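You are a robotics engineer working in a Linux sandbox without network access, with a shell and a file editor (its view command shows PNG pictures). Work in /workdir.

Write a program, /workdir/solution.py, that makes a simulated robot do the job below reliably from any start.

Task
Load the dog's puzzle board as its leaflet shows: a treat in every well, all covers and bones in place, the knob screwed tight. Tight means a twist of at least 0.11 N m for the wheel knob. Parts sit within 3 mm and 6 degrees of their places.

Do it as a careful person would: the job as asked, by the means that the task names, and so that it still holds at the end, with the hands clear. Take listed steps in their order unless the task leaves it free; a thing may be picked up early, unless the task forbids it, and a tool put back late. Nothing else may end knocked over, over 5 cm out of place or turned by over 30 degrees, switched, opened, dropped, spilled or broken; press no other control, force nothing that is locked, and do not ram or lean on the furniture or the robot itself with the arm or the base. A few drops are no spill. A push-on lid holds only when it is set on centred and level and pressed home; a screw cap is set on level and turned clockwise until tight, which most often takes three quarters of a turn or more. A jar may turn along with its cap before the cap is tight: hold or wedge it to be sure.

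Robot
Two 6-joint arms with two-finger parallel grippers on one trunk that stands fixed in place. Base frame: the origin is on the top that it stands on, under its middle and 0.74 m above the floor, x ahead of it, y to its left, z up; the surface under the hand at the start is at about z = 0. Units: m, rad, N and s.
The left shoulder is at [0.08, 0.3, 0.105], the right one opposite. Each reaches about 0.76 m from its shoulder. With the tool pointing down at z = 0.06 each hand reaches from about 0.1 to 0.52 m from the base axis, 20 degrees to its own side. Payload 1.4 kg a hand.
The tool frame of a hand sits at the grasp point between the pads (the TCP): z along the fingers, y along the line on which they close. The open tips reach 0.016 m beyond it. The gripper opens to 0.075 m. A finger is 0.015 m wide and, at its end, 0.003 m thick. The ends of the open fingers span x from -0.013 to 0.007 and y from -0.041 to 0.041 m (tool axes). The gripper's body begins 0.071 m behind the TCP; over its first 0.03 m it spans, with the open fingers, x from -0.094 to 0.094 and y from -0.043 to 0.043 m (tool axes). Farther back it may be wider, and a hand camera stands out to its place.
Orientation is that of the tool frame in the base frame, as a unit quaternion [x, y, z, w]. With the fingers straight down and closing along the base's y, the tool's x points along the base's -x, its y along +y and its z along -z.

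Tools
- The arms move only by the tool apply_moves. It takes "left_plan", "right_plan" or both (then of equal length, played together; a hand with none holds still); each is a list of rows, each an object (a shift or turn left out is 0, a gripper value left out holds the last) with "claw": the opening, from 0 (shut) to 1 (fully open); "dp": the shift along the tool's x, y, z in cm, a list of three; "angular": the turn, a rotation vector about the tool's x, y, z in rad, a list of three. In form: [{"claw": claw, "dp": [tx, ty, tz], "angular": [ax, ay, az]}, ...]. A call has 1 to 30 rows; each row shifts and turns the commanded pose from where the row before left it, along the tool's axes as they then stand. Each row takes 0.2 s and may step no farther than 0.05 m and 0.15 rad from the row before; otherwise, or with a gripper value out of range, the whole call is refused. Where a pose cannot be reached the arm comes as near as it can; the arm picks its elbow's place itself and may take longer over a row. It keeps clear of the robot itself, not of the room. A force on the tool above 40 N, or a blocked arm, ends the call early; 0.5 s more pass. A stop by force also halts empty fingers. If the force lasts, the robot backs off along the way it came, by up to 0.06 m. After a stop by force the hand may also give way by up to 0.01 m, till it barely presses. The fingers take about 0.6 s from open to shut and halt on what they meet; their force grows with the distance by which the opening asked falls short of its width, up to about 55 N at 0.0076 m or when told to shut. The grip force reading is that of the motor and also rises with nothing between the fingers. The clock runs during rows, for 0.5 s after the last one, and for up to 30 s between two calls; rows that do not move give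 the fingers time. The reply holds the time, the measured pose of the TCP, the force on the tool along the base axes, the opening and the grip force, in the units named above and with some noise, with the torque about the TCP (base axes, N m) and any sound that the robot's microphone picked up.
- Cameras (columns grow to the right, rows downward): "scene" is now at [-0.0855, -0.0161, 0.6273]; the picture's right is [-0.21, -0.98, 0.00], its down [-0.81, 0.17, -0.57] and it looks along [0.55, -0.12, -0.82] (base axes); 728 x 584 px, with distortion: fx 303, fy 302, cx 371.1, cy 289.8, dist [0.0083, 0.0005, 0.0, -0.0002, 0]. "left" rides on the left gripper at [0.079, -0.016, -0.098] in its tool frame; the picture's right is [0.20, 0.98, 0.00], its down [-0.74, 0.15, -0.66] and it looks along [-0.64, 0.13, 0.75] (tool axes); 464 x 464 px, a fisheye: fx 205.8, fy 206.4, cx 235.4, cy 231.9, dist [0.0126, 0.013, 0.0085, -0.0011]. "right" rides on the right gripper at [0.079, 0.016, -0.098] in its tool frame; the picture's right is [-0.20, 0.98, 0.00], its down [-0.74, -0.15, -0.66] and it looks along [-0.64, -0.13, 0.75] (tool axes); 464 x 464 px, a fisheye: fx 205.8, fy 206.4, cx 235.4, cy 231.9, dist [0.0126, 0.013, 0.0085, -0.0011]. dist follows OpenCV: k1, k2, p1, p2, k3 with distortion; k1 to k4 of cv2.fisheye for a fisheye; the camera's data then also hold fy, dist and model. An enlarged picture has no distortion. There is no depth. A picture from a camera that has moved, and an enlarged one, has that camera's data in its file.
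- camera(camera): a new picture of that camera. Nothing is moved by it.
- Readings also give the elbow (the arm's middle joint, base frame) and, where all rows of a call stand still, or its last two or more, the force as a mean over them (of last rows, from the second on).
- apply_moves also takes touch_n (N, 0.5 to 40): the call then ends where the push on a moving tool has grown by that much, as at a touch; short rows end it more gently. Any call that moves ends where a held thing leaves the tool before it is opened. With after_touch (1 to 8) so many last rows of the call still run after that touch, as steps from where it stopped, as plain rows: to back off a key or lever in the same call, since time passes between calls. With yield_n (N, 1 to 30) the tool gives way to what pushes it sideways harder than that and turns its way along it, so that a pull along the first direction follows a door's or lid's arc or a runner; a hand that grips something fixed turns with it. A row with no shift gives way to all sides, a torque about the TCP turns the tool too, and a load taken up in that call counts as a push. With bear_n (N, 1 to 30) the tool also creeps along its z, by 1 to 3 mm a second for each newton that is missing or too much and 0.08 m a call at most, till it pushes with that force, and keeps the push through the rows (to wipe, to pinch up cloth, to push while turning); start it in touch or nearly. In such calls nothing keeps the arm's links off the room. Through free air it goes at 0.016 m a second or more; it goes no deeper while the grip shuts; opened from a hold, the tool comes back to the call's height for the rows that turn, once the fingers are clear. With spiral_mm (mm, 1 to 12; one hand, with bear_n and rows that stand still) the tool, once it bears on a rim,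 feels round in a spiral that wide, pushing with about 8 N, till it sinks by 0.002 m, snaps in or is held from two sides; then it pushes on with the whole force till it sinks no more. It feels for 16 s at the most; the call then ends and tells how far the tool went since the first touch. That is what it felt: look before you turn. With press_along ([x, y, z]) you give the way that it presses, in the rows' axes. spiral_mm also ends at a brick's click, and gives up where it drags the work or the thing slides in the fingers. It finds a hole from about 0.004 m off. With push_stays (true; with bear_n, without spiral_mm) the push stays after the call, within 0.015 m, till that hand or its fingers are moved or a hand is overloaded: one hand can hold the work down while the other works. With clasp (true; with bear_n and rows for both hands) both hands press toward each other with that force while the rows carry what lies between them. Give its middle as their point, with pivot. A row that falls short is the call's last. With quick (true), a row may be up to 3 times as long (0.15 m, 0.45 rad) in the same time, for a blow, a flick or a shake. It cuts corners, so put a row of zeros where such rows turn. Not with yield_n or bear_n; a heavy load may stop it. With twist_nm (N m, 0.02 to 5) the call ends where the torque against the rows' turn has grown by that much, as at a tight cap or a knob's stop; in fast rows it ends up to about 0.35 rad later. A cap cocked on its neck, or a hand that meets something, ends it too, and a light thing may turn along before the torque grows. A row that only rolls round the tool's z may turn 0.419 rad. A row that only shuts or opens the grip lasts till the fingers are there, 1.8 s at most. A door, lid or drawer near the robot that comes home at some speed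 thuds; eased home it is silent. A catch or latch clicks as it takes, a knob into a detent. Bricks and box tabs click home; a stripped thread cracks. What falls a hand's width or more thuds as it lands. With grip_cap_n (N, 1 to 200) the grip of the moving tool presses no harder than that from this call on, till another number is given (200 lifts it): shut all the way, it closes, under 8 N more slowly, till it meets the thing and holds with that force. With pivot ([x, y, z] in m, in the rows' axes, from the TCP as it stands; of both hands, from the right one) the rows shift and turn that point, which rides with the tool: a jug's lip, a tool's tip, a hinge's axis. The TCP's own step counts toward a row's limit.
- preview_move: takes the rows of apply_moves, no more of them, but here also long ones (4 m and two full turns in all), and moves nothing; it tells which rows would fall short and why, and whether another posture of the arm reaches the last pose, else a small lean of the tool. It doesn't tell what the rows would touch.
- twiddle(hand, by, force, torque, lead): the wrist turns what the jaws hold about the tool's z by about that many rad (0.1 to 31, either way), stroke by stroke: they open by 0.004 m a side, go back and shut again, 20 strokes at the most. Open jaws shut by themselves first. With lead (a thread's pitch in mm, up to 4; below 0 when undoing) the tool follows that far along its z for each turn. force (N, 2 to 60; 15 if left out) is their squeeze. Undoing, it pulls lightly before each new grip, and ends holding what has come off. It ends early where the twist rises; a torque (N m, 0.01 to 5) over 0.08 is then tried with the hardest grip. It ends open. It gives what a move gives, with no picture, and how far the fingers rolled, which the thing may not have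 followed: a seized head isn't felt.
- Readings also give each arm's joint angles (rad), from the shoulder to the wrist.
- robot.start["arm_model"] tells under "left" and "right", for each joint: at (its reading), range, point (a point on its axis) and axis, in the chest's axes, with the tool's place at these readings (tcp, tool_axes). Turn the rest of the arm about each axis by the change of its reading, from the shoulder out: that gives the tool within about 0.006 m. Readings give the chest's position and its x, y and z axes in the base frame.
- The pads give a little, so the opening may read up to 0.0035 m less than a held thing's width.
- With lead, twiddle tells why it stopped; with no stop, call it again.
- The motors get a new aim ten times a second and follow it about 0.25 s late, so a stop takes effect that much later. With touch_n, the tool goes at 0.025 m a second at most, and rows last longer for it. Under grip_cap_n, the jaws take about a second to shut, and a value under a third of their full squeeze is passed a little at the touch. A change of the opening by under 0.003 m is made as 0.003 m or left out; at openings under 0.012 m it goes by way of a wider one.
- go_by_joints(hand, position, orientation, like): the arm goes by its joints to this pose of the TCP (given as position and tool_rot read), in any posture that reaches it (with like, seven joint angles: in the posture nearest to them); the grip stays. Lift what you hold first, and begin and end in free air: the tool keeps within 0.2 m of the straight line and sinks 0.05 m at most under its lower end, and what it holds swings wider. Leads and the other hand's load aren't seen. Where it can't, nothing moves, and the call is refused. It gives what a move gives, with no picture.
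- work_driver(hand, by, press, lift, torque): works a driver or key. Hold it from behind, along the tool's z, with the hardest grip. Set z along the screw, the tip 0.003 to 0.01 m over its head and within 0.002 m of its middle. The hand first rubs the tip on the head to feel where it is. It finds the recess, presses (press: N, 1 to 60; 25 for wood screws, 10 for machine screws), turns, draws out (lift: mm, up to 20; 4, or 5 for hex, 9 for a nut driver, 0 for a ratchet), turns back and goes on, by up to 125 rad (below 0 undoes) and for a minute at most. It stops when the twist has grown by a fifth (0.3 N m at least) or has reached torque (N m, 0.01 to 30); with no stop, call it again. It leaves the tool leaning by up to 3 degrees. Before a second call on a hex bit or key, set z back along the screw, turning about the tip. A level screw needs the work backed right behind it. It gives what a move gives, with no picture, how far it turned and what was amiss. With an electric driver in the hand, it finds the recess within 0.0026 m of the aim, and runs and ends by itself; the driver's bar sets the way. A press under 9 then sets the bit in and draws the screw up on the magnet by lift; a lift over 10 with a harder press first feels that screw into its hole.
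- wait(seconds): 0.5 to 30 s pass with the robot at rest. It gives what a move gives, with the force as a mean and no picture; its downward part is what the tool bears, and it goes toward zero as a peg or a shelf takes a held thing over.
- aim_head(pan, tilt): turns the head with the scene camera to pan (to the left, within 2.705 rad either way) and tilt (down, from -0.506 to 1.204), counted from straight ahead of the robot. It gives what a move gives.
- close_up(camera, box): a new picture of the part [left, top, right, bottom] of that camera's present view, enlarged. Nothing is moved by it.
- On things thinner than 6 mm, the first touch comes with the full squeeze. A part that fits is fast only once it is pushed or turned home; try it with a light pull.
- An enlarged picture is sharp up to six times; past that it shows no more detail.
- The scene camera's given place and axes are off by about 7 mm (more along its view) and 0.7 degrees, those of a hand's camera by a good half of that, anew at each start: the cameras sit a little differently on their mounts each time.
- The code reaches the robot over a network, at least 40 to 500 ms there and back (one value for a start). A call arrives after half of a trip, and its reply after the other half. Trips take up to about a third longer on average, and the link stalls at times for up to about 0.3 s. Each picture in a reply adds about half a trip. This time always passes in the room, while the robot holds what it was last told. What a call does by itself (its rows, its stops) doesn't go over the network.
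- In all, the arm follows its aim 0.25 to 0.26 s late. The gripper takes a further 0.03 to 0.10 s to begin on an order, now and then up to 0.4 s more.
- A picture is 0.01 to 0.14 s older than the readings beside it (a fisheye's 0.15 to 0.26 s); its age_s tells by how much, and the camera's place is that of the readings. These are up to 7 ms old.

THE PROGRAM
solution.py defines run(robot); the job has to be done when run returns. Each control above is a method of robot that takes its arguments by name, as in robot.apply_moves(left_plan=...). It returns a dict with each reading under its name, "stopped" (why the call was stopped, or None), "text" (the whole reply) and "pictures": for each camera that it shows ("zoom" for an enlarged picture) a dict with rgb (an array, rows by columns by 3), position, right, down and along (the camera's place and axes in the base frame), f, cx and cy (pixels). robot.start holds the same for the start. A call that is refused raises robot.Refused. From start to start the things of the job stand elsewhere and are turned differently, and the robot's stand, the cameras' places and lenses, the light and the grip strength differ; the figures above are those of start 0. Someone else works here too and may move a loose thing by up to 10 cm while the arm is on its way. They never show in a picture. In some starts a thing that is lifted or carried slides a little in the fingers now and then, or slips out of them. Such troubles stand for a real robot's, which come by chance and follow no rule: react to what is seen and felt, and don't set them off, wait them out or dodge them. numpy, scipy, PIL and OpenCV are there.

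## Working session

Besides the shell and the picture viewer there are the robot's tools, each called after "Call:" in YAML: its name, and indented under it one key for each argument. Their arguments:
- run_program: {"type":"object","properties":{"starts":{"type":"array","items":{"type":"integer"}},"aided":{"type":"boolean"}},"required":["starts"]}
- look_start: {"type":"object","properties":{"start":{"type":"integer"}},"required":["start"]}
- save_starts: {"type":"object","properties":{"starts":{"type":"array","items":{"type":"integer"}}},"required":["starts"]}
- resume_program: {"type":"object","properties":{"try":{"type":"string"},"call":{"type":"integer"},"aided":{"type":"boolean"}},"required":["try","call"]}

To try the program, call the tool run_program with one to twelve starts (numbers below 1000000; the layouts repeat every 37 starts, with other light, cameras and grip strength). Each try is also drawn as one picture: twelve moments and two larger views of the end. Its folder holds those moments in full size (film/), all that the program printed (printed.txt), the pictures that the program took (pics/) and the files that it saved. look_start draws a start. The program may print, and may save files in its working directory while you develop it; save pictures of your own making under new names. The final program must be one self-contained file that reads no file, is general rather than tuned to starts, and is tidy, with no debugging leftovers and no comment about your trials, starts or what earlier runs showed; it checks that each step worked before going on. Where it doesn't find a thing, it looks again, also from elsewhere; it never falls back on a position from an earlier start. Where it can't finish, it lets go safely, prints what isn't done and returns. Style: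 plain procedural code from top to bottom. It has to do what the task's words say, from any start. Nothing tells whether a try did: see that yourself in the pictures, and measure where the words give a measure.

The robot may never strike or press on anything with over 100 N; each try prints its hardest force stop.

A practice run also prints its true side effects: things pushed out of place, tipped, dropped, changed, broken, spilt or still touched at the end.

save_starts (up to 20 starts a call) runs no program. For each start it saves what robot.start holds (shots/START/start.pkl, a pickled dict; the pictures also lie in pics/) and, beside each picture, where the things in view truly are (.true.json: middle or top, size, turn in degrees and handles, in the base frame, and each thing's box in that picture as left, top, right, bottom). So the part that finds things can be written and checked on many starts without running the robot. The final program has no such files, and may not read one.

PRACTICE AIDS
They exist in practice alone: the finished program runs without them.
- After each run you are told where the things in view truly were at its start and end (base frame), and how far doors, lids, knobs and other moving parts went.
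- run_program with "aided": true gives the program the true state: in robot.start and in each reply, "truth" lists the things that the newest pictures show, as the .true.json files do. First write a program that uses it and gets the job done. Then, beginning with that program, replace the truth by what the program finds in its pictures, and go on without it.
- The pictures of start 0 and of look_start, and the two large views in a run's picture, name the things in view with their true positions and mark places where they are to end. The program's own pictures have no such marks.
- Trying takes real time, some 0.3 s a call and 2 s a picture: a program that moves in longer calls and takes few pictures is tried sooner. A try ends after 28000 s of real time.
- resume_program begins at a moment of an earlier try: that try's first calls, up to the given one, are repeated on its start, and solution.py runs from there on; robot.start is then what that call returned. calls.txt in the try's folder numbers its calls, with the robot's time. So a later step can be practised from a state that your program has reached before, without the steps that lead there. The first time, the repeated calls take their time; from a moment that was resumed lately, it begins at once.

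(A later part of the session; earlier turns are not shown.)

```bash
cd /workdir && ls start0 start0/pics runs/009_start1/film && python - <<'EOF'
import cv2,numpy as np
a=cv2.imread('start0/pics/000_scene.png'); print(a.shape)
f=cv2.imread('runs/009_start1/film.png'); print(f.shape)
A=cv2.resize(a[215:350,240:450],None,fx=4.4,fy=4.4,interpolation=cv2.INTER_CUBIC)
B=cv2.resize(f[735:870,240:450],None,fx=4.4,fy=4.4,interpolation=cv2.INTER_CUBIC)
cv2.imwrite('pics/show.png',np.hstack([A,B]))
EOF
```

```text
runs/009_start1/film:
00_0s.png
01_32s.png
02_114s.png
03_162s.png
04_253s.png
05_392s.png
06_601s.png
07_740s.png
08_914s.png
09_1126s.png
10_1416s.png
11_1574s.png

start0:
pics

start0/pics:
000_left.json
000_left.png
000_right.json
000_right.png
000_scene.json
000_scene.png
(584, 728, 3)
(1000, 1280, 3)
```

```bash
cd /workdir && ls && wc -l src/*.py && cat build.sh resume.sh && cat src/a_base.py
```

```text
build.sh
dev
pics
resume.sh
runs
shots
solution.py
src
start0
tools_layout.py
  290 src/a_base.py
  457 src/b_vision.py
  235 src/c_motion.py
  269 src/d_look.py
  440 src/e_task.py
 1691 total
#!/bin/bash
# build.sh [final] [extra file]
cd /workdir
if [ "$1" = final ]; then cat src/[a-z]_*.py | grep -v '#DBG$' > solution.py; else cat src/[a-z]_*.py $1 > solution.py; fi
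python -m pyflakes solution.py 2>/dev/null; python -c "import ast;ast.parse(open('solution.py').read())"; wc -l solution.py
#!/bin/bash
# resume.sh run call [extra file]
cd /workdir; ./build.sh $3
python - "$1" "$2" <<'PY'
import sys,base64
b=base64.b64encode(open(f'runs/{sys.argv[1]}/states/{sys.argv[2]}','rb').read()).decode()
s=open('solution.py').read().replace('RESUME = None  #DBG',f'RESUME = "{b}"  #DBG'); open('solution.py','w').write(s); print(len(b))
PY
"""Loads the dog's puzzle board in the leaflet's order: treats, wheel, knob, cups, sliders, bones.

The head camera finds the board and the parts. Each arm learns the error of its own readings
by looking at the board. Every part is measured with the hand camera before it is gripped,
again in the fingers above its place, and once more after it has been let go.

Poses are 4 x 4 matrices, lengths are in m. The board's frame lies in the middle of its top,
x from the wheel to the sliders, y the way the sliders are pushed. A part's frame lies in the
middle of its underside.
"""
import cv2
import numpy as np
from scipy import ndimage
from scipy.optimize import least_squares
from scipy.spatial.transform import Rotation
import os, pickle, time  #DBG

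MM = 0.001
DEG = np.pi / 180
HANDS = ('left', 'right')
SIDE = {'left': 1.0, 'right': -1.0}

# The board and the tray.
BOARD_HALF = np.array([165, 85]) * MM
BOARD_TOP = 32 * MM
POST = np.array([-92, 0]) * MM
POST_TOP = 35 * MM
RECESS = 7 * MM
RAIL_TOP = 3.4 * MM
WELL_RADIUS = 15 * MM
WHEEL_WELLS = [POST + 38 * MM * np.array([np.cos(a), np.sin(a)]) for a in (90 * DEG, 210 * DEG, 330 * DEG)]
SEATS = [np.array([8, y]) * MM for y in (42, -42)]
TRACKS = [68 * MM, 126 * MM]
SLIDER_WELLS = [np.array([x, 26 * MM]) for x in TRACKS]
WELLS = [(well, 13 * MM) for well in WHEEL_WELLS] + [(well, 20 * MM) for well in SEATS + SLIDER_WELLS]
TRACK_MOUTH = -27 * MM
TRACK_END = 26.5 * MM
KNOB_ON = 30 * MM
KNOB_HOME = 22 * MM
TRAY_HALF = np.array([100, 95]) * MM
TRAY_FLOOR = 4 * MM
TRAY_RIM = 10 * MM

# The parts. radius and height bound a part, and rough is how far its outline may stray. width is what
# the fingers hold, tip how far above its underside their ends then lie, and force their squeeze.
# period is the turn that leaves it the same (0: round).
PARTS = {
    'treat': dict(count=7, radius=11 * MM, height=12 * MM, rough=0.5 * MM, width=21.5 * MM, tip=4.5 * MM, force=6, period=0),
    'wheel': dict(count=1, radius=62 * MM, height=22 * MM, rough=0.3 * MM, width=26 * MM, tip=9 * MM, force=25, period=2 * np.pi),
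    'knob': dict(count=1, radius=16 * MM, height=21 * MM, rough=0.4 * MM, width=31.5 * MM, tip=4 * MM, force=20, period=0),
    'cup': dict(count=2, radius=22 * MM, height=41 * MM, rough=0.2 * MM, width=40 * MM, tip=18 * MM, force=12, period=0),
    'slider': dict(count=2, radius=30 * MM, height=27 * MM, rough=0.25 * MM, width=16 * MM, tip=14 * MM, force=20, period=np.pi),
    'bone': dict(count=2, radius=28 * MM, height=22 * MM, rough=0.25 * MM, width=50 * MM, tip=11.5 * MM, force=20, period=np.pi),
}

# The least share of a part's outline that has to fit a picture.
GOOD_FIT = 0.5

# The arms.
FOOT = {hand: np.array([0.06, 0.3 * SIDE[hand], 0.105]) for hand in HANDS}
JOINT_LOW = np.array([-2.5, -1.535, 0.55, -1.535, -1.535, -2.059])
JOINT_HIGH = np.array([2.5, 2.059, 3.054, 1.535, 1.535, 2.059])
PARKED = np.array([0.0, -0.6, 1.3, 1.0, 0.0, 0.0])
RAISED = np.array([0.0, 0.0, 1.3, 1.4, 0.0, 0.0])
DRAWN_IN = np.array([0.0, 1.7, 1.44])
WRIST_TO_TCP = np.array([44, 0, 166.3]) * MM
FINGER_END = 16 * MM
FULL_OPENING = 75 * MM

# A finger's sections in mm: z, from x, to x, thickness.
FINGER = ((16, -7, 6, 3), (8, -13, 7, 4), (0, -19, 7, 5), (-10, -26, 8, 6), (-20, -33, 8, 8), (-45, -52, 8, 18))

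# The part of the table that is searched and mapped.
MAP_X, MAP_Y, MAP_CELL = (0.0, 0.75), (-0.8, 0.8), 5 * MM


class Unfinished(Exception):
    """The job can't be taken any further."""


def log(*words):  #DBG
    with open('log.txt', 'a') as f, np.printoptions(suppress=True, linewidth=250):  #DBG
        print(*[np.round(w, 2) if isinstance(w, (np.ndarray, float)) else w for w in words], file=f)  #DBG
def keep(S, tag, pic, **more):  #DBG
    raw = dict(pic['raw']); raw['rgb'] = cv2.imencode('.jpg', raw['rgb'], [cv2.IMWRITE_JPEG_QUALITY, 97, cv2.IMWRITE_JPEG_SAMPLING_FACTOR, cv2.IMWRITE_JPEG_SAMPLING_FACTOR_444])[1]  #DBG
    with open('kept.pkl', 'ab') as f: pickle.dump(dict(tag=tag, raw=raw, gains=pic['gains'], pose=pic['pose'], board_pose=pic.get('board_pose'), near_fingers=pic.get('near_fingers'), hand=pic.get('hand'), opening=pic.get('opening'), tool=pic.get('tool'), n=pic['n'], time=S['now']['time_s'], **more), f)  #DBG
    log('        [', tag, pic['n'], ']') if tag in ('held', 'check', 'near', 'spot') and more.get('fit', 1) < 0.65 else None  #DBG
def versus(S, kind, T):  #DBG
    things = [t for t in S['now'].get('truth', []) if t['name'].endswith(kind)]  #DBG
    if not things: return np.r_[T[:3, 3] / MM, yaw_of(T) / DEG].round(1)  #DBG
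    t = min(things, key=lambda t: distance(T[:2, 3], t['centre']))  #DBG
    z = BOARD_TOP if kind == 'board' else t['foot_top_z'][0]  #DBG
    return 'vs ' + str(np.r_[(T[:3, 3] - [*t['centre'][:2], z]) / MM, wrap(yaw_of(T) - t['yaw'] * DEG, PARTS.get(kind, {'period': 2 * np.pi})['period']) / DEG].round(1).tolist())  #DBG
STAGE = 'noknob'  #DBG
RESUME = None  #DBG
def checkpoint(S, name):  #DBG
    n = S['calls'] + S['pics'] + 1; log(name, 'time', S['now']['time_s'], 'call', n)  #DBG
    state = {k: v for k, v in S.items() if k not in ('robot', 'now', 'lenses')}  #DBG
    state['now'] = {k: v for k, v in S['now'].items() if k != 'pictures'}  #DBG
    state['lenses'] = {k: {**v, 'rgb': np.broadcast_to(np.uint8(0), v['rgb'].shape)} for k, v in S['lenses'].items()}  #DBG
    import zlib; os.makedirs('states', exist_ok=True); open(f'states/{n}', 'wb').write(zlib.compress(pickle.dumps(state)))  #DBG
#DBG
#DBG
# ---------------------------------------------------------------- geometry

def rx(a):
    c, s = np.cos(a), np.sin(a)
    return np.array([[1, 0, 0], [0, c, -s], [0, s, c]])


def ry(a):
    c, s = np.cos(a), np.sin(a)
    return np.array([[c, 0, s], [0, 1, 0], [-s, 0, c]])


def rz(a):
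    c, s = np.cos(a), np.sin(a)
    return np.array([[c, -s, 0], [s, c, 0], [0, 0, 1]])


def pose(rotation, position):
    T = np.eye(4)
    T[:3, :3] = rotation
    T[:3, 3] = position
    return T


def shift(x, y, z):
    return pose(np.eye(3), [x, y, z])


def raised(T, height):
    return shift(0, 0, height) @ T


def upright(xy, z, yaw=0.0):
    return pose(rz(yaw), [xy[0], xy[1], z])


def inv(T):
    return pose(T[:3, :3].T, -T[:3, :3].T @ T[:3, 3])


def apply(T, points):
    return points @ T[:3, :3].T + T[:3, 3]


def local(T, xy):
    """Level places in the frame of an upright pose."""
    return (xy - T[:2, 3]) @ T[:2, :2]


def twist(v):
    """The pose of a shift v[:3] and a rotation vector v[3:]."""
    return pose(cv2.Rodrigues(np.array(v[3:], float))[0], v[:3])


def untwist(T):
    return np.r_[T[:3, 3], Rotation.from_matrix(T[:3, :3]).as_rotvec()]


def yaw_of(T):
    return np.arctan2(T[1, 0] - T[0, 1], T[0, 0] + T[1, 1])


def lean_of(T):
    return np.arccos(np.clip(T[2, 2], -1, 1))


def wrap(angle, period=2 * np.pi):
    return (angle + period / 2) % period - period / 2 if period else 0.0


def apart(A, B):
    """The level distance between two poses."""
    return float(np.hypot(*(A[:2, 3] - B[:2, 3])))


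def distance(xy, centre):
    return np.hypot(xy[..., 0] - centre[0], xy[..., 1] - centre[1])


def ramp(value, zero, one):
    return np.clip((value - zero) / (one - zero), 0, 1)


def ring(radius, z=0.0, centre=(0.0, 0.0), count=48):
    a = np.arange(count) * 2 * np.pi / count
    return np.c_[centre[0] + radius * np.cos(a), centre[1] + radius * np.sin(a), np.full(count, z)]


def box(x, y, z):
    return np.array([[a, b, c] for a in x for b in y for c in z], float)


# ---------------------------------------------------------------- arm model

def links(hand, q, flaws=np.zeros(7)):
    """The joints as (point, axis) and the tool's pose. flaws: small tilts and link length errors."""
    R = rx(flaws[0]) @ ry(flaws[1]) @ rz(q[0])
    p = FOOT[hand] + R @ [0.02, 0, 0]
    joints = [(FOOT[hand], R[:, 2]), (p, R[:, 1])]
    R = R @ rx(flaws[2]) @ ry(q[1])
    p = p + R @ [0, 0, 0.264 + flaws[3]]
    joints.append((p, R[:, 1]))
    R = R @ rx(flaws[4]) @ ry(q[2])
    p = p + R @ [-0.06, 0, 0.245 + flaws[5]]
    joints.append((p, R[:, 1]))
    R = R @ ry(q[3])
    p = p + R @ [0, 0, 0.074]
    joints.append((p, R[:, 0]))
    R = R @ rx(q[4]) @ ry(flaws[6]) @ rz(q[5])
    joints.append((p, R[:, 2]))
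    return joints, pose(R, p + R @ WRIST_TO_TCP)


def forward(hand, q):
    return links(hand, q)[1]


def backward(hand, T):
    """The joint angles of one or many tool poses, elbow up; out of reach gives a straight elbow."""
    R = T[..., :3, :3]
    x, y, z = np.moveaxis(T[..., :3, 3] - R @ WRIST_TO_TCP - FOOT[hand], -1, 0)
    swing = np.arctan2(y, x)
    c, s = np.cos(swing), np.sin(swing)
    beside = c[..., None] * R[..., 1, :] - s[..., None] * R[..., 0, :]
    pitch = np.arctan2(c * R[..., 0, 2] + s * R[..., 1, 2], R[..., 2, 2]) % (2 * np.pi)
    r = np.hypot(x, y) - 0.02 - 0.074 * np.sin(pitch)
    z = z - 0.074 * np.cos(pitch)
    upper, fore = 0.264, np.hypot(0.06, 0.245)
    bend = np.arccos(np.clip((r * r + z * z - upper ** 2 - fore ** 2) / (2 * upper * fore), -1, 1))
    shoulder = np.arctan2(r, z) - np.arctan2(fore * np.sin(bend), upper + fore * np.cos(bend))
    elbow = bend + np.arctan2(0.06, 0.245)
    return np.stack([swing, shoulder, elbow, pitch - shoulder - elbow,
                     -np.arcsin(np.clip(beside[..., 2], -1, 1)), np.arctan2(beside[..., 0], beside[..., 1])], -1)


def joint_room(q):
    """How far the tightest joint is from its end."""
    return np.minimum(q - JOINT_LOW, JOINT_HIGH - q).min(-1)


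# An arm's errors: 6 joint offsets, 4 joint compliances, 7 flaws, 6 for the camera's mount.
ERRORS_MEAN = np.r_[np.zeros(6), np.array([0.02, 0.09, 0.7, 0.7]) * DEG, 0, -0.012, np.zeros(11)]
ERRORS_SPREAD = np.r_[np.array([1.5, 1.0, 1.0, 3, 3, 3]) * DEG, np.array([0.03, 0.06, 0.25, 0.2]) * DEG,
                      0.005, 0.007, 0.004, 0.001, 0.003, 0.0015, 0.003, [0.005] * 3, [0.5 * DEG] * 3]


def loads(hand, q):
    """The torque of the arm's weight on the four joints that bend under it."""
    joints, tool = links(hand, q)
    p = [point for point, _ in joints]
    masses = np.array([1.2, 1.0, 0.85, 0.7])
    centres = np.array([(p[1] + p[2]) / 2, (p[2] + p[3]) / 2, 0.25 * p[3] + 0.75 * p[4],
                        apply(tool, np.array([-0.03, 0, -0.09]))])
    torques = []
    for k, (point, axis) in enumerate(joints[1:5]):
        arm = masses[k:] @ (centres[k:] - point)
        torques.append(9.8 * (arm[0] * axis[1] - arm[1] * axis[0]))
    return np.array(torques)


def true_tool(hand, errors, q, load=None):
    """Where the tool truly is when the joints read q."""
    bent = q + errors[:6]
    bent[1:5] += errors[6:10] * (loads(hand, q) if load is None else load)
    return links(hand, bent, errors[10:17])[1]


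def mount(hand, errors):
    """The hand camera's pose in the tool's frame."""
    s = SIDE[hand]
    along, right = np.array([-0.6427, 0.1336 * s, 0.7544]), np.array([0.2029 * s, 0.9792, 0])
    axes = Rotation.from_matrix(np.c_[right, np.cross(along, right), along]).as_matrix()
    return pose(axes, [0.0785, -0.016 * s, -0.098]) @ twist(errors[17:])


def joints_for(S, hand, T, rounds=3):
    """The joint readings at which the tool truly has the pose T."""
    errors = S['errors'][hand]
    wanted = backward(hand, T)
    q = wanted - errors[:6]
    for _ in range(rounds):
        if q[2] < JOINT_LOW[2] - 0.15:
            break
        q = q + wanted - backward(hand, true_tool(hand, errors, q))
    return q
```

```bash
cd /workdir && cat src/b_vision.py
```

```text
# ---------------------------------------------------------------- pictures

def develop(raw, gains, camera_pose, fingers=()):
    """A picture with its colour cast taken out, its hue and saturation, its camera's pose, and where fingers show."""
    pic = {key: raw[key] for key in ('f', 'fy', 'cx', 'cy', 'dist', 'model') if key in raw}
    if 'dist' in raw:
        pic['cx'], pic['cy'] = raw['cx'] - 0.5, raw['cy'] - 0.45
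    rgb = raw['rgb'].astype(np.float32) * np.float32(gains)
    soft = cv2.GaussianBlur(rgb, (0, 0), 1.0) + 1
    red, green, blue = np.moveaxis(soft, 2, 0)
    value = soft.max(2)
    pic.update(rgb=cv2.GaussianBlur(rgb, (0, 0), 0.6), soft=soft, value=value, pose=camera_pose,
               hue=(green - blue) / np.maximum(red - blue, 2), sat=1 - soft.min(2) / value,
               warm=(red > green) & (red > blue))
    pic['finger'] = (((pic['sat'] < 0.33) & (value < 85)) | (value < 22)) & (shadow(pic, fingers) > 0)
    pic['near_fingers'] = fingers  #DBG
    pic['raw'] = raw  #DBG
    pic['gains'] = gains  #DBG
    return pic


def given_pose(raw):
    axes = Rotation.from_matrix(np.c_[raw['right'], raw['down'], raw['along']]).as_matrix()
    return pose(axes, raw['position'])


def project(pic, points):
    """The pixels of points that are given in the camera's frame."""
    x, y, z = points[..., 0], points[..., 1], points[..., 2]
    if pic.get('model') == 'fisheye':
        r = np.hypot(x, y) + 1e-12
        angle = np.arctan2(r, z)
        scale = angle * np.polyval([*pic['dist'][::-1], 1], angle * angle) / r
    else:
        scale = 1 / np.maximum(z, 1e-3)
        if 'dist' in pic:
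            r2 = np.minimum((x * x + y * y) * scale * scale, 9)
            scale = scale * (1 + r2 * (pic['dist'][0] + r2 * pic['dist'][1]))
    return np.stack([pic['f'] * x * scale + pic['cx'], pic.get('fy', pic['f']) * y * scale + pic['cy']], -1)


def pixels(pic, points):
    """The pixels of points that are given in the base frame."""
    return project(pic, apply(inv(pic['pose']), points))


def in_view(pic, uv, margin=3):
    rows, columns = pic['value'].shape
    u, v = uv[..., 0], uv[..., 1]
    seen = (u > margin) & (u < columns - 1 - margin) & (v > margin) & (v < rows - 1 - margin)
    if pic.get('model') == 'fisheye':
        seen &= np.hypot(u - columns / 2, v - rows / 2) < columns / 2 - 5 - margin
    return seen


def sample(image, uv):
    flat = uv.reshape(uv.shape[0], -1, 2).astype(np.float32)
    values = cv2.remap(np.asarray(image, np.float32), flat[..., 0], flat[..., 1], cv2.INTER_LINEAR,
                       borderMode=cv2.BORDER_REPLICATE)
    return values.reshape(uv.shape[:-1] + image.shape[2:])


def colour(pic, kind):
    """How much each pixel has the colour of a kind of thing, from 0 to 1."""
    if kind not in pic:
        red, green, blue = np.moveaxis(pic['soft'], 2, 0)
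        hue, sat, warm, value = pic['hue'], pic['sat'], pic['warm'], pic['value']
        if kind == 'wheel':
            match = ramp(green / np.maximum(red, blue), 1.02, 1.25) * ramp(value, 15, 25)
        elif kind == 'slider':
            match = ramp(blue / red, 1.15, 1.6) * ramp(blue / green, 1.05, 1.25)
        elif kind == 'knob':
            match = warm * ramp(hue, 0.2, 0.12) * ramp(sat, 0.35, 0.48)
        elif kind == 'cup':
            match = warm * ramp(hue, 0.2, 0.27) * ramp(sat, 0.66, 0.76) * ramp(value, 40, 65)
        elif kind == 'treat':
            match = warm * ramp(hue, 0.1, 0.17) * ramp(hue, 0.38, 0.31) * ramp(sat, 0.35, 0.48) * ramp(sat, 0.9, 0.82)
        elif kind == 'bone':
            match = ramp(sat, 0.36, 0.2) * ramp(value, 70, 100)
        elif kind == 'table':
            match = warm * ramp(hue, 0.2, 0.26) * ramp(sat, 0.3, 0.4) * ramp(sat, 0.85, 0.78) * ramp(value, 35, 50)
        elif kind == 'board':
            match = warm * ramp(hue, 0.45, 0.52) * ramp(sat, 0.2, 0.3) * ramp(value, 60, 90)
        else:
            match = warm * ramp(hue, 0.2, 0.27) * ramp(hue, 0.85, 0.75) * ramp(sat, 0.2, 0.3)
        pic[kind] = match.astype(np.float32)
    return pic[kind]


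def cast_gains(raw):
    """The gains that give the wooden top, which fills most of the picture, its known colour."""
    rgb = cv2.GaussianBlur(raw['rgb'].astype(np.float32), (0, 0), 2).reshape(-1, 3) + 1
    ratios = rgb[:, 1:] / rgb[:, :1]
    wood = (rgb[:, 0] > 70) & (ratios[:, 0] > 0.5) & (ratios[:, 0] < 0.8) & (ratios[:, 1] > 0.28) & (ratios[:, 1] < 0.63)
    wood &= ratios[:, 0] - ratios[:, 1] < 0.53 * (1 - ratios[:, 1])
    if wood.sum() < 2000:
        return np.ones(3)
    return np.r_[1, np.array([0.655, 0.435]) / np.median(ratios[wood], 0)]


# ---------------------------------------------------------------- edge fitting

def slope_of(pic, T, points, normals):
    """The pixels of the points and how they move along their normals with each twist of T."""
    uv = project(pic, apply(T, points))
    steps = np.concatenate([np.broadcast_to(np.eye(3)[:, None], (3, len(points), 3)),
                            np.cross(np.eye(3)[:, None], points[None])])
    moved = project(pic, apply(T, points + 1e-5 * steps))
    return uv, ((moved - uv) * normals).sum(2).T / 1e-5


def across(uv, normals, reach):
    """Sampling places on short lines across an edge, half a pixel apart, and their offsets."""
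    offsets = np.arange(-reach - 3, reach + 3.01, 0.5)
    along = np.c_[normals[:, 1], -normals[:, 0]]
    return offsets, (uv[:, None, None] + offsets[None, :, None, None] * normals[:, None, None]
                     + np.array([-1.2, 0, 1.2])[None, None, :, None] * along[:, None, None])


def strongest(offsets, contrast, weight, reach, least):
    """On each line the offset of the best contrast peak, and whether there is one."""
    middle = offsets[5:-5]
    peak = (contrast >= np.roll(contrast, 1, 1)) & (contrast >= np.roll(contrast, -1, 1))
    score = contrast * weight * peak * np.exp(-0.35 * (middle / reach) ** 2)
    k = score[:, 1:-1].argmax(1) + 1
    i = np.arange(len(k))
    a, b, c = contrast[i, k - 1], contrast[i, k], contrast[i, k + 1]
    fine = np.clip(0.5 * (a - c) / np.minimum(a - 2 * b + c, -1e-6), -1, 1)
    return middle[k] + 0.5 * fine, score[i, k] > least


def align(pics, edges, T, prior, spread, pivot, reaches):
    """Moves the pose T (thing in camera) until the thing's edges lie on those of the pictures.

    The thing is believed to be at prior, within spread along and about the axes of pivot.
    Gives the pose, the number of edge points that fit, and the number that should show."""
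    fitting = wanted = 0
    for reach in reaches:
        found = [(pic, *edges(pic, T, reach)) for pic in pics]
        wanted = sum(item[4] for item in found)
        found = [item for item in found if len(item[1])]
        fitting = 0
        for _ in range(3 if found else 0):
            rows, gaps = [], []
            for pic, points, seen, normals, _ in found:
                uv, J = slope_of(pic, T @ pivot, apply(inv(pivot), points), normals)
                rows.append(J)
                gaps.append(((seen - uv) * normals).sum(1))
            J, gap = np.vstack(rows), np.concatenate(gaps)
            weight = 1 / (1 + (gap / max(0.25 * reach, 0.5)) ** 2) / max(0.7, 0.3 * reach) ** 2
            drift = untwist(inv(prior @ pivot) @ T @ pivot)
            step = np.linalg.solve(J.T @ (J * weight[:, None]) + np.diag(spread ** -2.0),
                                   J.T @ (weight * gap) - drift / spread ** 2)
            T = T @ pivot @ twist(step) @ inv(pivot)
            fitting = int((abs(gap) < max(0.5 * reach, 0.8)).sum())
    return T, fitting, wanted


# ---------------------------------------------------------------- the board in a picture

def relief(xy, margin=0.0):
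    """The board's height over its top at places in its frame; what is high counts as wider by margin."""
    y = xy[..., 1]
    aside = np.minimum(abs(xy[..., 0] - TRACKS[0]), abs(xy[..., 0] - TRACKS[1]))
    height = np.where((abs(xy) < BOARD_HALF + np.expand_dims(margin, -1)).all(-1), 0.0, -BOARD_TOP)
    height[(aside < 21.1 * MM - margin) & (abs(y + 2 * MM) < 52 * MM - margin)] = -RECESS
    for seat in SEATS:
        height[distance(xy, seat) < 22.8 * MM - margin] = -RECESS
    for well, depth in WELLS:
        height[distance(xy, well) < WELL_RADIUS - margin] = -depth
    height[(abs(aside - 21 * MM) < 5.2 * MM + margin) & (abs(y - 28 * MM) < 28 * MM + margin)] = RAIL_TOP
    height[distance(xy, POST) < 4 * MM + margin] = POST_TOP
    return height


def behind_board(eye, points):
    """Which points the board hides from the eye; both are given in its frame."""
    hidden = np.zeros(len(points), bool)
    for level in (-RECESS, 0.0, RAIL_TOP):
        share = (level - points[:, 2]) / (eye[2] - points[:, 2])
        crossing = points[:, :2] + share[:, None] * (eye[:2] - points[:, :2])
        hidden |= (points[:, 2] < level - 0.2 * MM) & (relief(crossing, 0.7 * MM) >= level)
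    return hidden


def board_model():
    """Points on the board's edges and the level directions to their brighter sides."""
    points, normals = [], []

    def circle(centre, z, radius, count):
        points.extend(ring(radius * MM, z, centre, count))
        normals.extend(ring(1, count=count))

    def line(a, b, z, normal, count):
        t = np.linspace(0.07, 0.93, count)[:, None]
        points.extend(np.c_[np.array(a) * (1 - t) + np.array(b) * t, np.full(count, z)] * MM)
        normals.extend([(*normal, 0)] * count)

    for s in (-1, 1):
        line((-180, 85 * s), (180, 85 * s), 0, (0, -s), 70)
        line((165 * s, -92), (165 * s, 92), 0, (-s, 0), 36)
    for well in WHEEL_WELLS:
        circle(well, 0, 15, 32)
    for seat in SEATS:
        circle(seat, 0, 22.8, 48)
        circle(seat, -RECESS, 15, 32)
    for well in SLIDER_WELLS:
        x = well[0] / MM
        circle(well, -RECESS, 15, 32)
        line((x - 21, -54.1), (x + 21, -54.1), 0, (0, -1), 14)
        line((x - 13, 50), (x + 13, 50), 0, (0, 1), 8)
        for s in (-1, 1):
            line((x + 21.1 * s, -54), (x + 21.1 * s, -4), 0, (s, 0), 16)
            line((x + 15.8 * s, 0), (x + 15.8 * s, 56), 3.4, (-s, 0), 12)
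            line((x + 26.2 * s, 0), (x + 26.2 * s, 56), 3.4, (s, 0), 12)
            line((x + 17 * s, -0.2), (x + 25 * s, -0.2), 3.4, (0, -1), 3)
            line((x + 17 * s, 56.1), (x + 25 * s, 56.1), 3.4, (0, 1), 3)
    return np.array(points), np.array(normals, float)


BOARD_POINTS, BOARD_NORMALS = board_model()


def board_outline(pic, T):
    """The board's edge points that its own shape does not hide, with their pixels and normals."""
    eye = inv(T)[:3, 3]
    hidden = behind_board(eye, BOARD_POINTS)
    hidden |= (BOARD_POINTS[:, 2] > 0) & (((eye - BOARD_POINTS) * BOARD_NORMALS).sum(1) > 0)
    uv = project(pic, apply(T, BOARD_POINTS))
    shown = ~hidden & (apply(T, BOARD_POINTS)[:, 2] > 0.02) & in_view(pic, uv)
    points, outward, uv = BOARD_POINTS[shown], BOARD_NORMALS[shown], uv[shown]
    along = project(pic, apply(T, points + 1e-4 * np.cross(outward, [0, 0, 1]))) - uv
    normals = np.c_[along[:, 1], -along[:, 0]] / (np.hypot(*along.T)[:, None] + 1e-12)
    normals *= np.sign(((project(pic, apply(T, points + 1e-4 * outward)) - uv) * normals).sum(1))[:, None]
    return points, uv, normals


def board_edges(pic, T, reach):
    """Looks for the board's edges within reach pixels of where the pose T puts them."""
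    points, uv, normals = board_outline(pic, T)
    if len(points):
        bare = sample(colour(pic, 'wood') * pic.get('uncovered', 1), uv[:, None])[:, 0] > 0.5
        points, uv, normals = points[bare], uv[bare], normals[bare]
    if not len(points):
        return points, uv, normals, 0
    offsets, places = across(uv, normals, reach)
    light = sample(pic['rgb'], places).mean(2) @ np.float32([0.3, 0.7, 0])
    wood = sample(colour(pic, 'wood'), places[:, :, 1])
    rise = light[:, 7:-3] - light[:, 3:-7]
    weight = wood[:, 10:] * wood[:, :-10] / (light[:, 7:-3] + light[:, 3:-7] + 10)
    offset, good = strongest(offsets, rise, weight, reach, 0.028)
    seen = uv + (offset + 0.2)[:, None] * normals
    return points[good], seen[good], normals[good], len(points)


def board_guesses(pic, T, turn, step):
    """The few best poses of the board among those that differ from T by a turn of the camera."""
    points, _, normals = board_outline(pic, T)
    if len(points) < 30:
        return []
    light = cv2.GaussianBlur(np.log(pic['rgb'] @ np.float32([0.3, 0.7, 0]) + 10), (0, 0), 2.2)
    wood = cv2.erode(colour(pic, 'wood') * pic.get('uncovered', 1), np.ones((7, 7)))
    slopes = np.dstack([cv2.Sobel(light, cv2.CV_32F, 1, 0) * wood, cv2.Sobel(light, cv2.CV_32F, 0, 1) * wood])
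    angles = np.arange(-turn, turn + 1e-6, step)
    turns = box(angles, angles, angles[::2])
    turned = np.einsum('kij,nj->kni', Rotation.from_rotvec(turns).as_matrix(), apply(T, points[::2]))
    scores = np.clip((sample(slopes, project(pic, turned)) * normals[::2]).sum(2), -0.3, 0.3).sum(1)
    best = []
    for k in np.argsort(-scores)[:60]:
        if all(np.linalg.norm(turns[k] - other) > 2.5 * step for other in best):
            best.append(turns[k])
    return [twist(np.r_[0, 0, 0, t]) @ T for t in best[:4]]


def from_above(pic, image, z, cell, xs=MAP_X, ys=MAP_Y):
    """An image laid on the level plane at height z, 0 where out of view, and the cells' places."""
    x, y = np.meshgrid(np.arange(*xs, cell), np.arange(*ys, cell), indexing='ij')
    uv = pixels(pic, np.dstack([x, y, np.full(x.shape, z)]))
    return sample(image, uv) * in_view(pic, uv, 1), np.dstack([x, y])


def spot_slab(pic, evidence, half, z):
    """The pose, up to a half turn, of the rectangle at height z that stands out best in an image."""
    cell = 5 * MM
    top, places = from_above(pic, evidence, z, cell)
    grid = np.dstack(np.meshgrid(*[np.arange(-42, 43) * cell] * 2, indexing='ij'))
    best = (-np.inf, None)
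    for yaw in np.arange(0, 180, 3) * DEG:
        beyond = (abs(grid @ rz(yaw)[:2, :2]) - half).max(2)
        inside, around = beyond < 0, (beyond > 0) & (beyond < 0.02)
        score = cv2.filter2D(top, -1, np.float32(inside / inside.sum() - around / around.sum()),
                             borderType=cv2.BORDER_CONSTANT)
        k = np.unravel_index(score.argmax(), score.shape)
        if score[k] > best[0]:
            best = (score[k], upright(places[k], z, yaw))
    return best[1]


def shadow(pic, solids):
    """An image that is 1 where convex solids, given as points in the base frame, show."""
    image = np.zeros(pic['value'].shape, np.float32)
    for points in solids:
        seen = apply(inv(pic['pose']), points)
        if seen[:, 2].min() > 0.02:
            cv2.fillConvexPoly(image, cv2.convexHull(np.int32(np.round(project(pic, seen)))), 1.0)
    return cv2.dilate(image, np.ones((5, 5)))


# ---------------------------------------------------------------- parts in a picture

def turned_solid(*profile, centre=(0, 0)):
    return np.vstack([ring(r * MM, z * MM, np.array(centre) * MM) for r, z in profile])


# Each part as a union of convex solids.
SOLIDS = {
    'treat': [turned_solid((10.6, 0), (10.8, 2), (10.8, 8.9), (8.7, 12))],
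    'wheel': [turned_solid((62, 0), (62, 4))],
    'knob': [turned_solid((15.8, 0), (15.8, 14), (12, 21))],
    'cup': [turned_solid((22, 0), (22, 6.7), (18, 35), (13.3, 41))],
    'slider': [box((-20, 20), (-23, 23), (0, 5.5)) * MM, turned_solid((8, 5), (8, 24), (6.5, 27))],
    'bone': [turned_solid((10.45, 0), (10.45, 19), (7.8, 22), centre=(x, y)) for x in (-9, 9) for y in (-15, 15)]
    + [box((-8.2, 8.2), (-15, 15), (0, 21)) * MM],
}
WHEEL_HOLE = [ring(14 * MM, z, (0, -38 * MM)) for z in (0, 4 * MM)]


def flatten(T, points):
    seen = apply(T, points)
    return seen[:, :2] / np.maximum(seen[:, 2:], 0.01)


def within(corners, spots, margin):
    """Which spots lie inside a convex polygon whose corners run as those of cv2.convexHull do."""
    sides = np.roll(corners, -1, 0) - corners
    sides /= np.hypot(*sides.T)[:, None] + 1e-12
    toward = spots[:, None] - corners[None]
    return (sides[:, 0] * toward[..., 1] - sides[:, 1] * toward[..., 0]).min(1) > margin


def part_outline(pic, kind, T):
    """Points on a part's silhouette at the pose T, their pixels and their outward normals."""
    def hull(solid):
        return solid[cv2.convexHull(np.float32(flatten(T, solid)), returnPoints=False)[:, 0]]

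    def walk(corners):
        closed = np.vstack([corners, corners[:1]])
        lengths = np.r_[0, np.cumsum(np.hypot(*np.diff(flatten(T, closed), axis=0).T))]
        at = np.arange(0, lengths[-1], PARTS[kind]['radius'] / 22 / np.linalg.norm(T[:3, 3]))
        k = np.searchsorted(lengths, at, 'right') - 1
        sides = closed[k + 1] - closed[k]
        return closed[k] + sides * ((at - lengths[k]) / (lengths[k + 1] - lengths[k]))[:, None], sides

    hulls = [hull(solid) for solid in SOLIDS[kind]]
    pieces = []
    for corners in hulls:
        points, sides = walk(corners)
        for other in hulls:
            if other is not corners:
                keep = ~within(flatten(T, other), flatten(T, points), -0.002)
                points, sides = points[keep], sides[keep]
        pieces.append((points, sides))
    if kind == 'wheel':
        rims = [hull(rim) for rim in WHEEL_HOLE]
        for corners, other in (rims, rims[::-1]):
            points, sides = walk(corners)
            keep = within(flatten(T, other), flatten(T, points), 0)
            pieces.append((points[keep], -sides[keep]))
    points, sides = (np.vstack(part) for part in zip(*pieces))
    if 'board_pose' in pic:
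        camera = inv(pic['board_pose']) @ pic['pose']
        keep = ~behind_board(camera[:3, 3], apply(camera @ T, points))
        points, sides = points[keep], sides[keep]
    uv = project(pic, apply(T, points))
    along = project(pic, apply(T, points + 0.01 * sides)) - uv
    return points, uv, np.c_[along[:, 1], -along[:, 0]] / (np.hypot(*along.T)[:, None] + 1e-12)


def part_edges(pic, kind, T, reach):
    """Looks for a part's silhouette within reach pixels of where the pose T puts it."""
    points, uv, normals = part_outline(pic, kind, T)
    shown = in_view(pic, uv)
    if shown.any():
        shown &= sample(pic['finger'], uv[:, None] + np.array([-2, 0, 3])[:, None] * normals[:, None]).max(1) < 0.5
    points, uv, normals = points[shown], uv[shown], normals[shown]
    if not len(points):
        return points, uv, normals, 0
    offsets, places = across(uv, normals, reach)
    rgb = sample(pic['rgb'], places).mean(2)
    contrast = np.linalg.norm(rgb[:, 7:-3] - rgb[:, 3:-7], axis=2)
    own = sample(colour(pic, kind), places[:, :, 1])
    finger = sample(pic['finger'], places[:, :, 1])
    if kind == 'bone':
        sat = sample(pic['sat'], places).mean(2)
        weight = ramp(sat[:, 10:] - sat[:, :-10], 0.02, 0.1) * ramp(sat[:, :-10], 0.5, 0.4) * ramp(sat[:, 10:], 0.3, 0.42)
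    else:
        weight = np.maximum(own[:, :-10] - own[:, 10:], 0)
    weight = weight * (1 - finger[:, 10:]) * (1 - finger[:, :-10])
    offset, good = strongest(offsets, contrast, weight, reach, 2.5)
    return points[good], (uv + offset[:, None] * normals)[good], normals[good], len(points)


def fit_part(pic, kind, guesses, prior, spread, pivot=np.eye(4), slack=6 * MM):
    """A part's pose in the base frame and the share of its outline that fits.

    Of the guessed poses, each shifted in the picture by up to slack, the best is refined."""
    to_camera = inv(pic['pose'])
    per_m = pic['f'] / np.linalg.norm((to_camera @ prior)[:3, 3])
    step = max(1.0, min(slack, PARTS[kind]['radius']) / 8 * per_m)
    steps = np.arange(-slack * per_m, slack * per_m + 1e-6, step)
    shifts = box(steps, steps, [0])[:, :2]
    own = cv2.GaussianBlur(colour(pic, kind), (0, 0), 0.6 * step)
    free = cv2.erode(np.float32(~pic['finger']), np.ones((5, 5)))
    best = (-np.inf, to_camera @ prior)
    for guess in guesses:
        T = to_camera @ guess
        points, uv, normals = part_outline(pic, kind, T)
        if len(points) < 8:
            continue
        inner, outer = (uv[None, ::2] + shifts[:, None] + side * 1.5 * step * normals[::2] for side in (-1, 1))
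        scores = ((sample(own, inner) - sample(own, outer)) * sample(free, outer) * in_view(pic, outer)).mean(1)
        if scores.max() > best[0]:
            du, dv = shifts[scores.argmax()] / pic['f']
            turn = twist([0, 0, 0, -dv, du, 0])
            best = (scores.max(), pose(T[:3, :3], apply(turn, T[:3, 3])))
    reaches = [max(2.0, k * step) for k in (3, 2, 1.3)] + [1.6 + 1.5 * PARTS[kind]['rough'] * per_m] * 2
    T, fitting, wanted = align([pic], lambda p, T, reach: part_edges(p, kind, T, reach), best[1],
                               to_camera @ prior, spread, pivot, reaches)
    whole = len(part_outline(pic, kind, T)[0])
    return pic['pose'] @ T, fitting / max(wanted, 0.4 * whole, 20)


def fit_standing(pic, kind, xy, z, slack=8 * MM, z_spread=1.5 * MM):
    """The pose of a part that stands upright near xy on a surface at height z, and how well it fits."""
    period = PARTS[kind]['period']
    guesses = [upright(xy, z, yaw) for yaw in np.arange(0, period or 0.1, 12 * DEG)]
    spread = np.array([0.03, 0.03, z_spread, 0.3 * DEG, 0.3 * DEG, 100 if period else 1e-3])
    if period:
        guesses = [fit_part(pic, kind, guesses, guesses[0], spread, slack=slack)[0]]
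        slack = 2 * MM
    return fit_part(pic, kind, guesses, upright(xy, z, yaw_of(guesses[0])), spread, slack=slack)


def spot_parts(pic, kind, z, xs=MAP_X, ys=MAP_Y):
    """Scores and places of blobs with the colour and size of a part that stands at height z."""
    part = PARTS[kind]
    cell = max(2 * MM, part['radius'] / 10)
    level = z + part['height'] * {'wheel': 0.2, 'slider': 0.25, 'bone': 0.9}.get(kind, 0.5)
    top, places = from_above(pic, colour(pic, kind), level, cell, xs, ys)
    r = np.hypot(*np.meshgrid(*[np.arange(-21, 22) * cell / part['radius']] * 2))
    core, rim = r < 0.8, (r > 1.35) & (r < 1.9)
    score = cv2.filter2D(top, -1, np.float32(core / core.sum() - 1.3 * rim / rim.sum()))
    score = cv2.GaussianBlur(score, (0, 0), 1.0)
    peaks = (score > 0.2) & (score == ndimage.maximum_filter(score, int(2.4 * part['radius'] / cell) | 1))
    return list(zip(score[peaks], places[peaks]))
```

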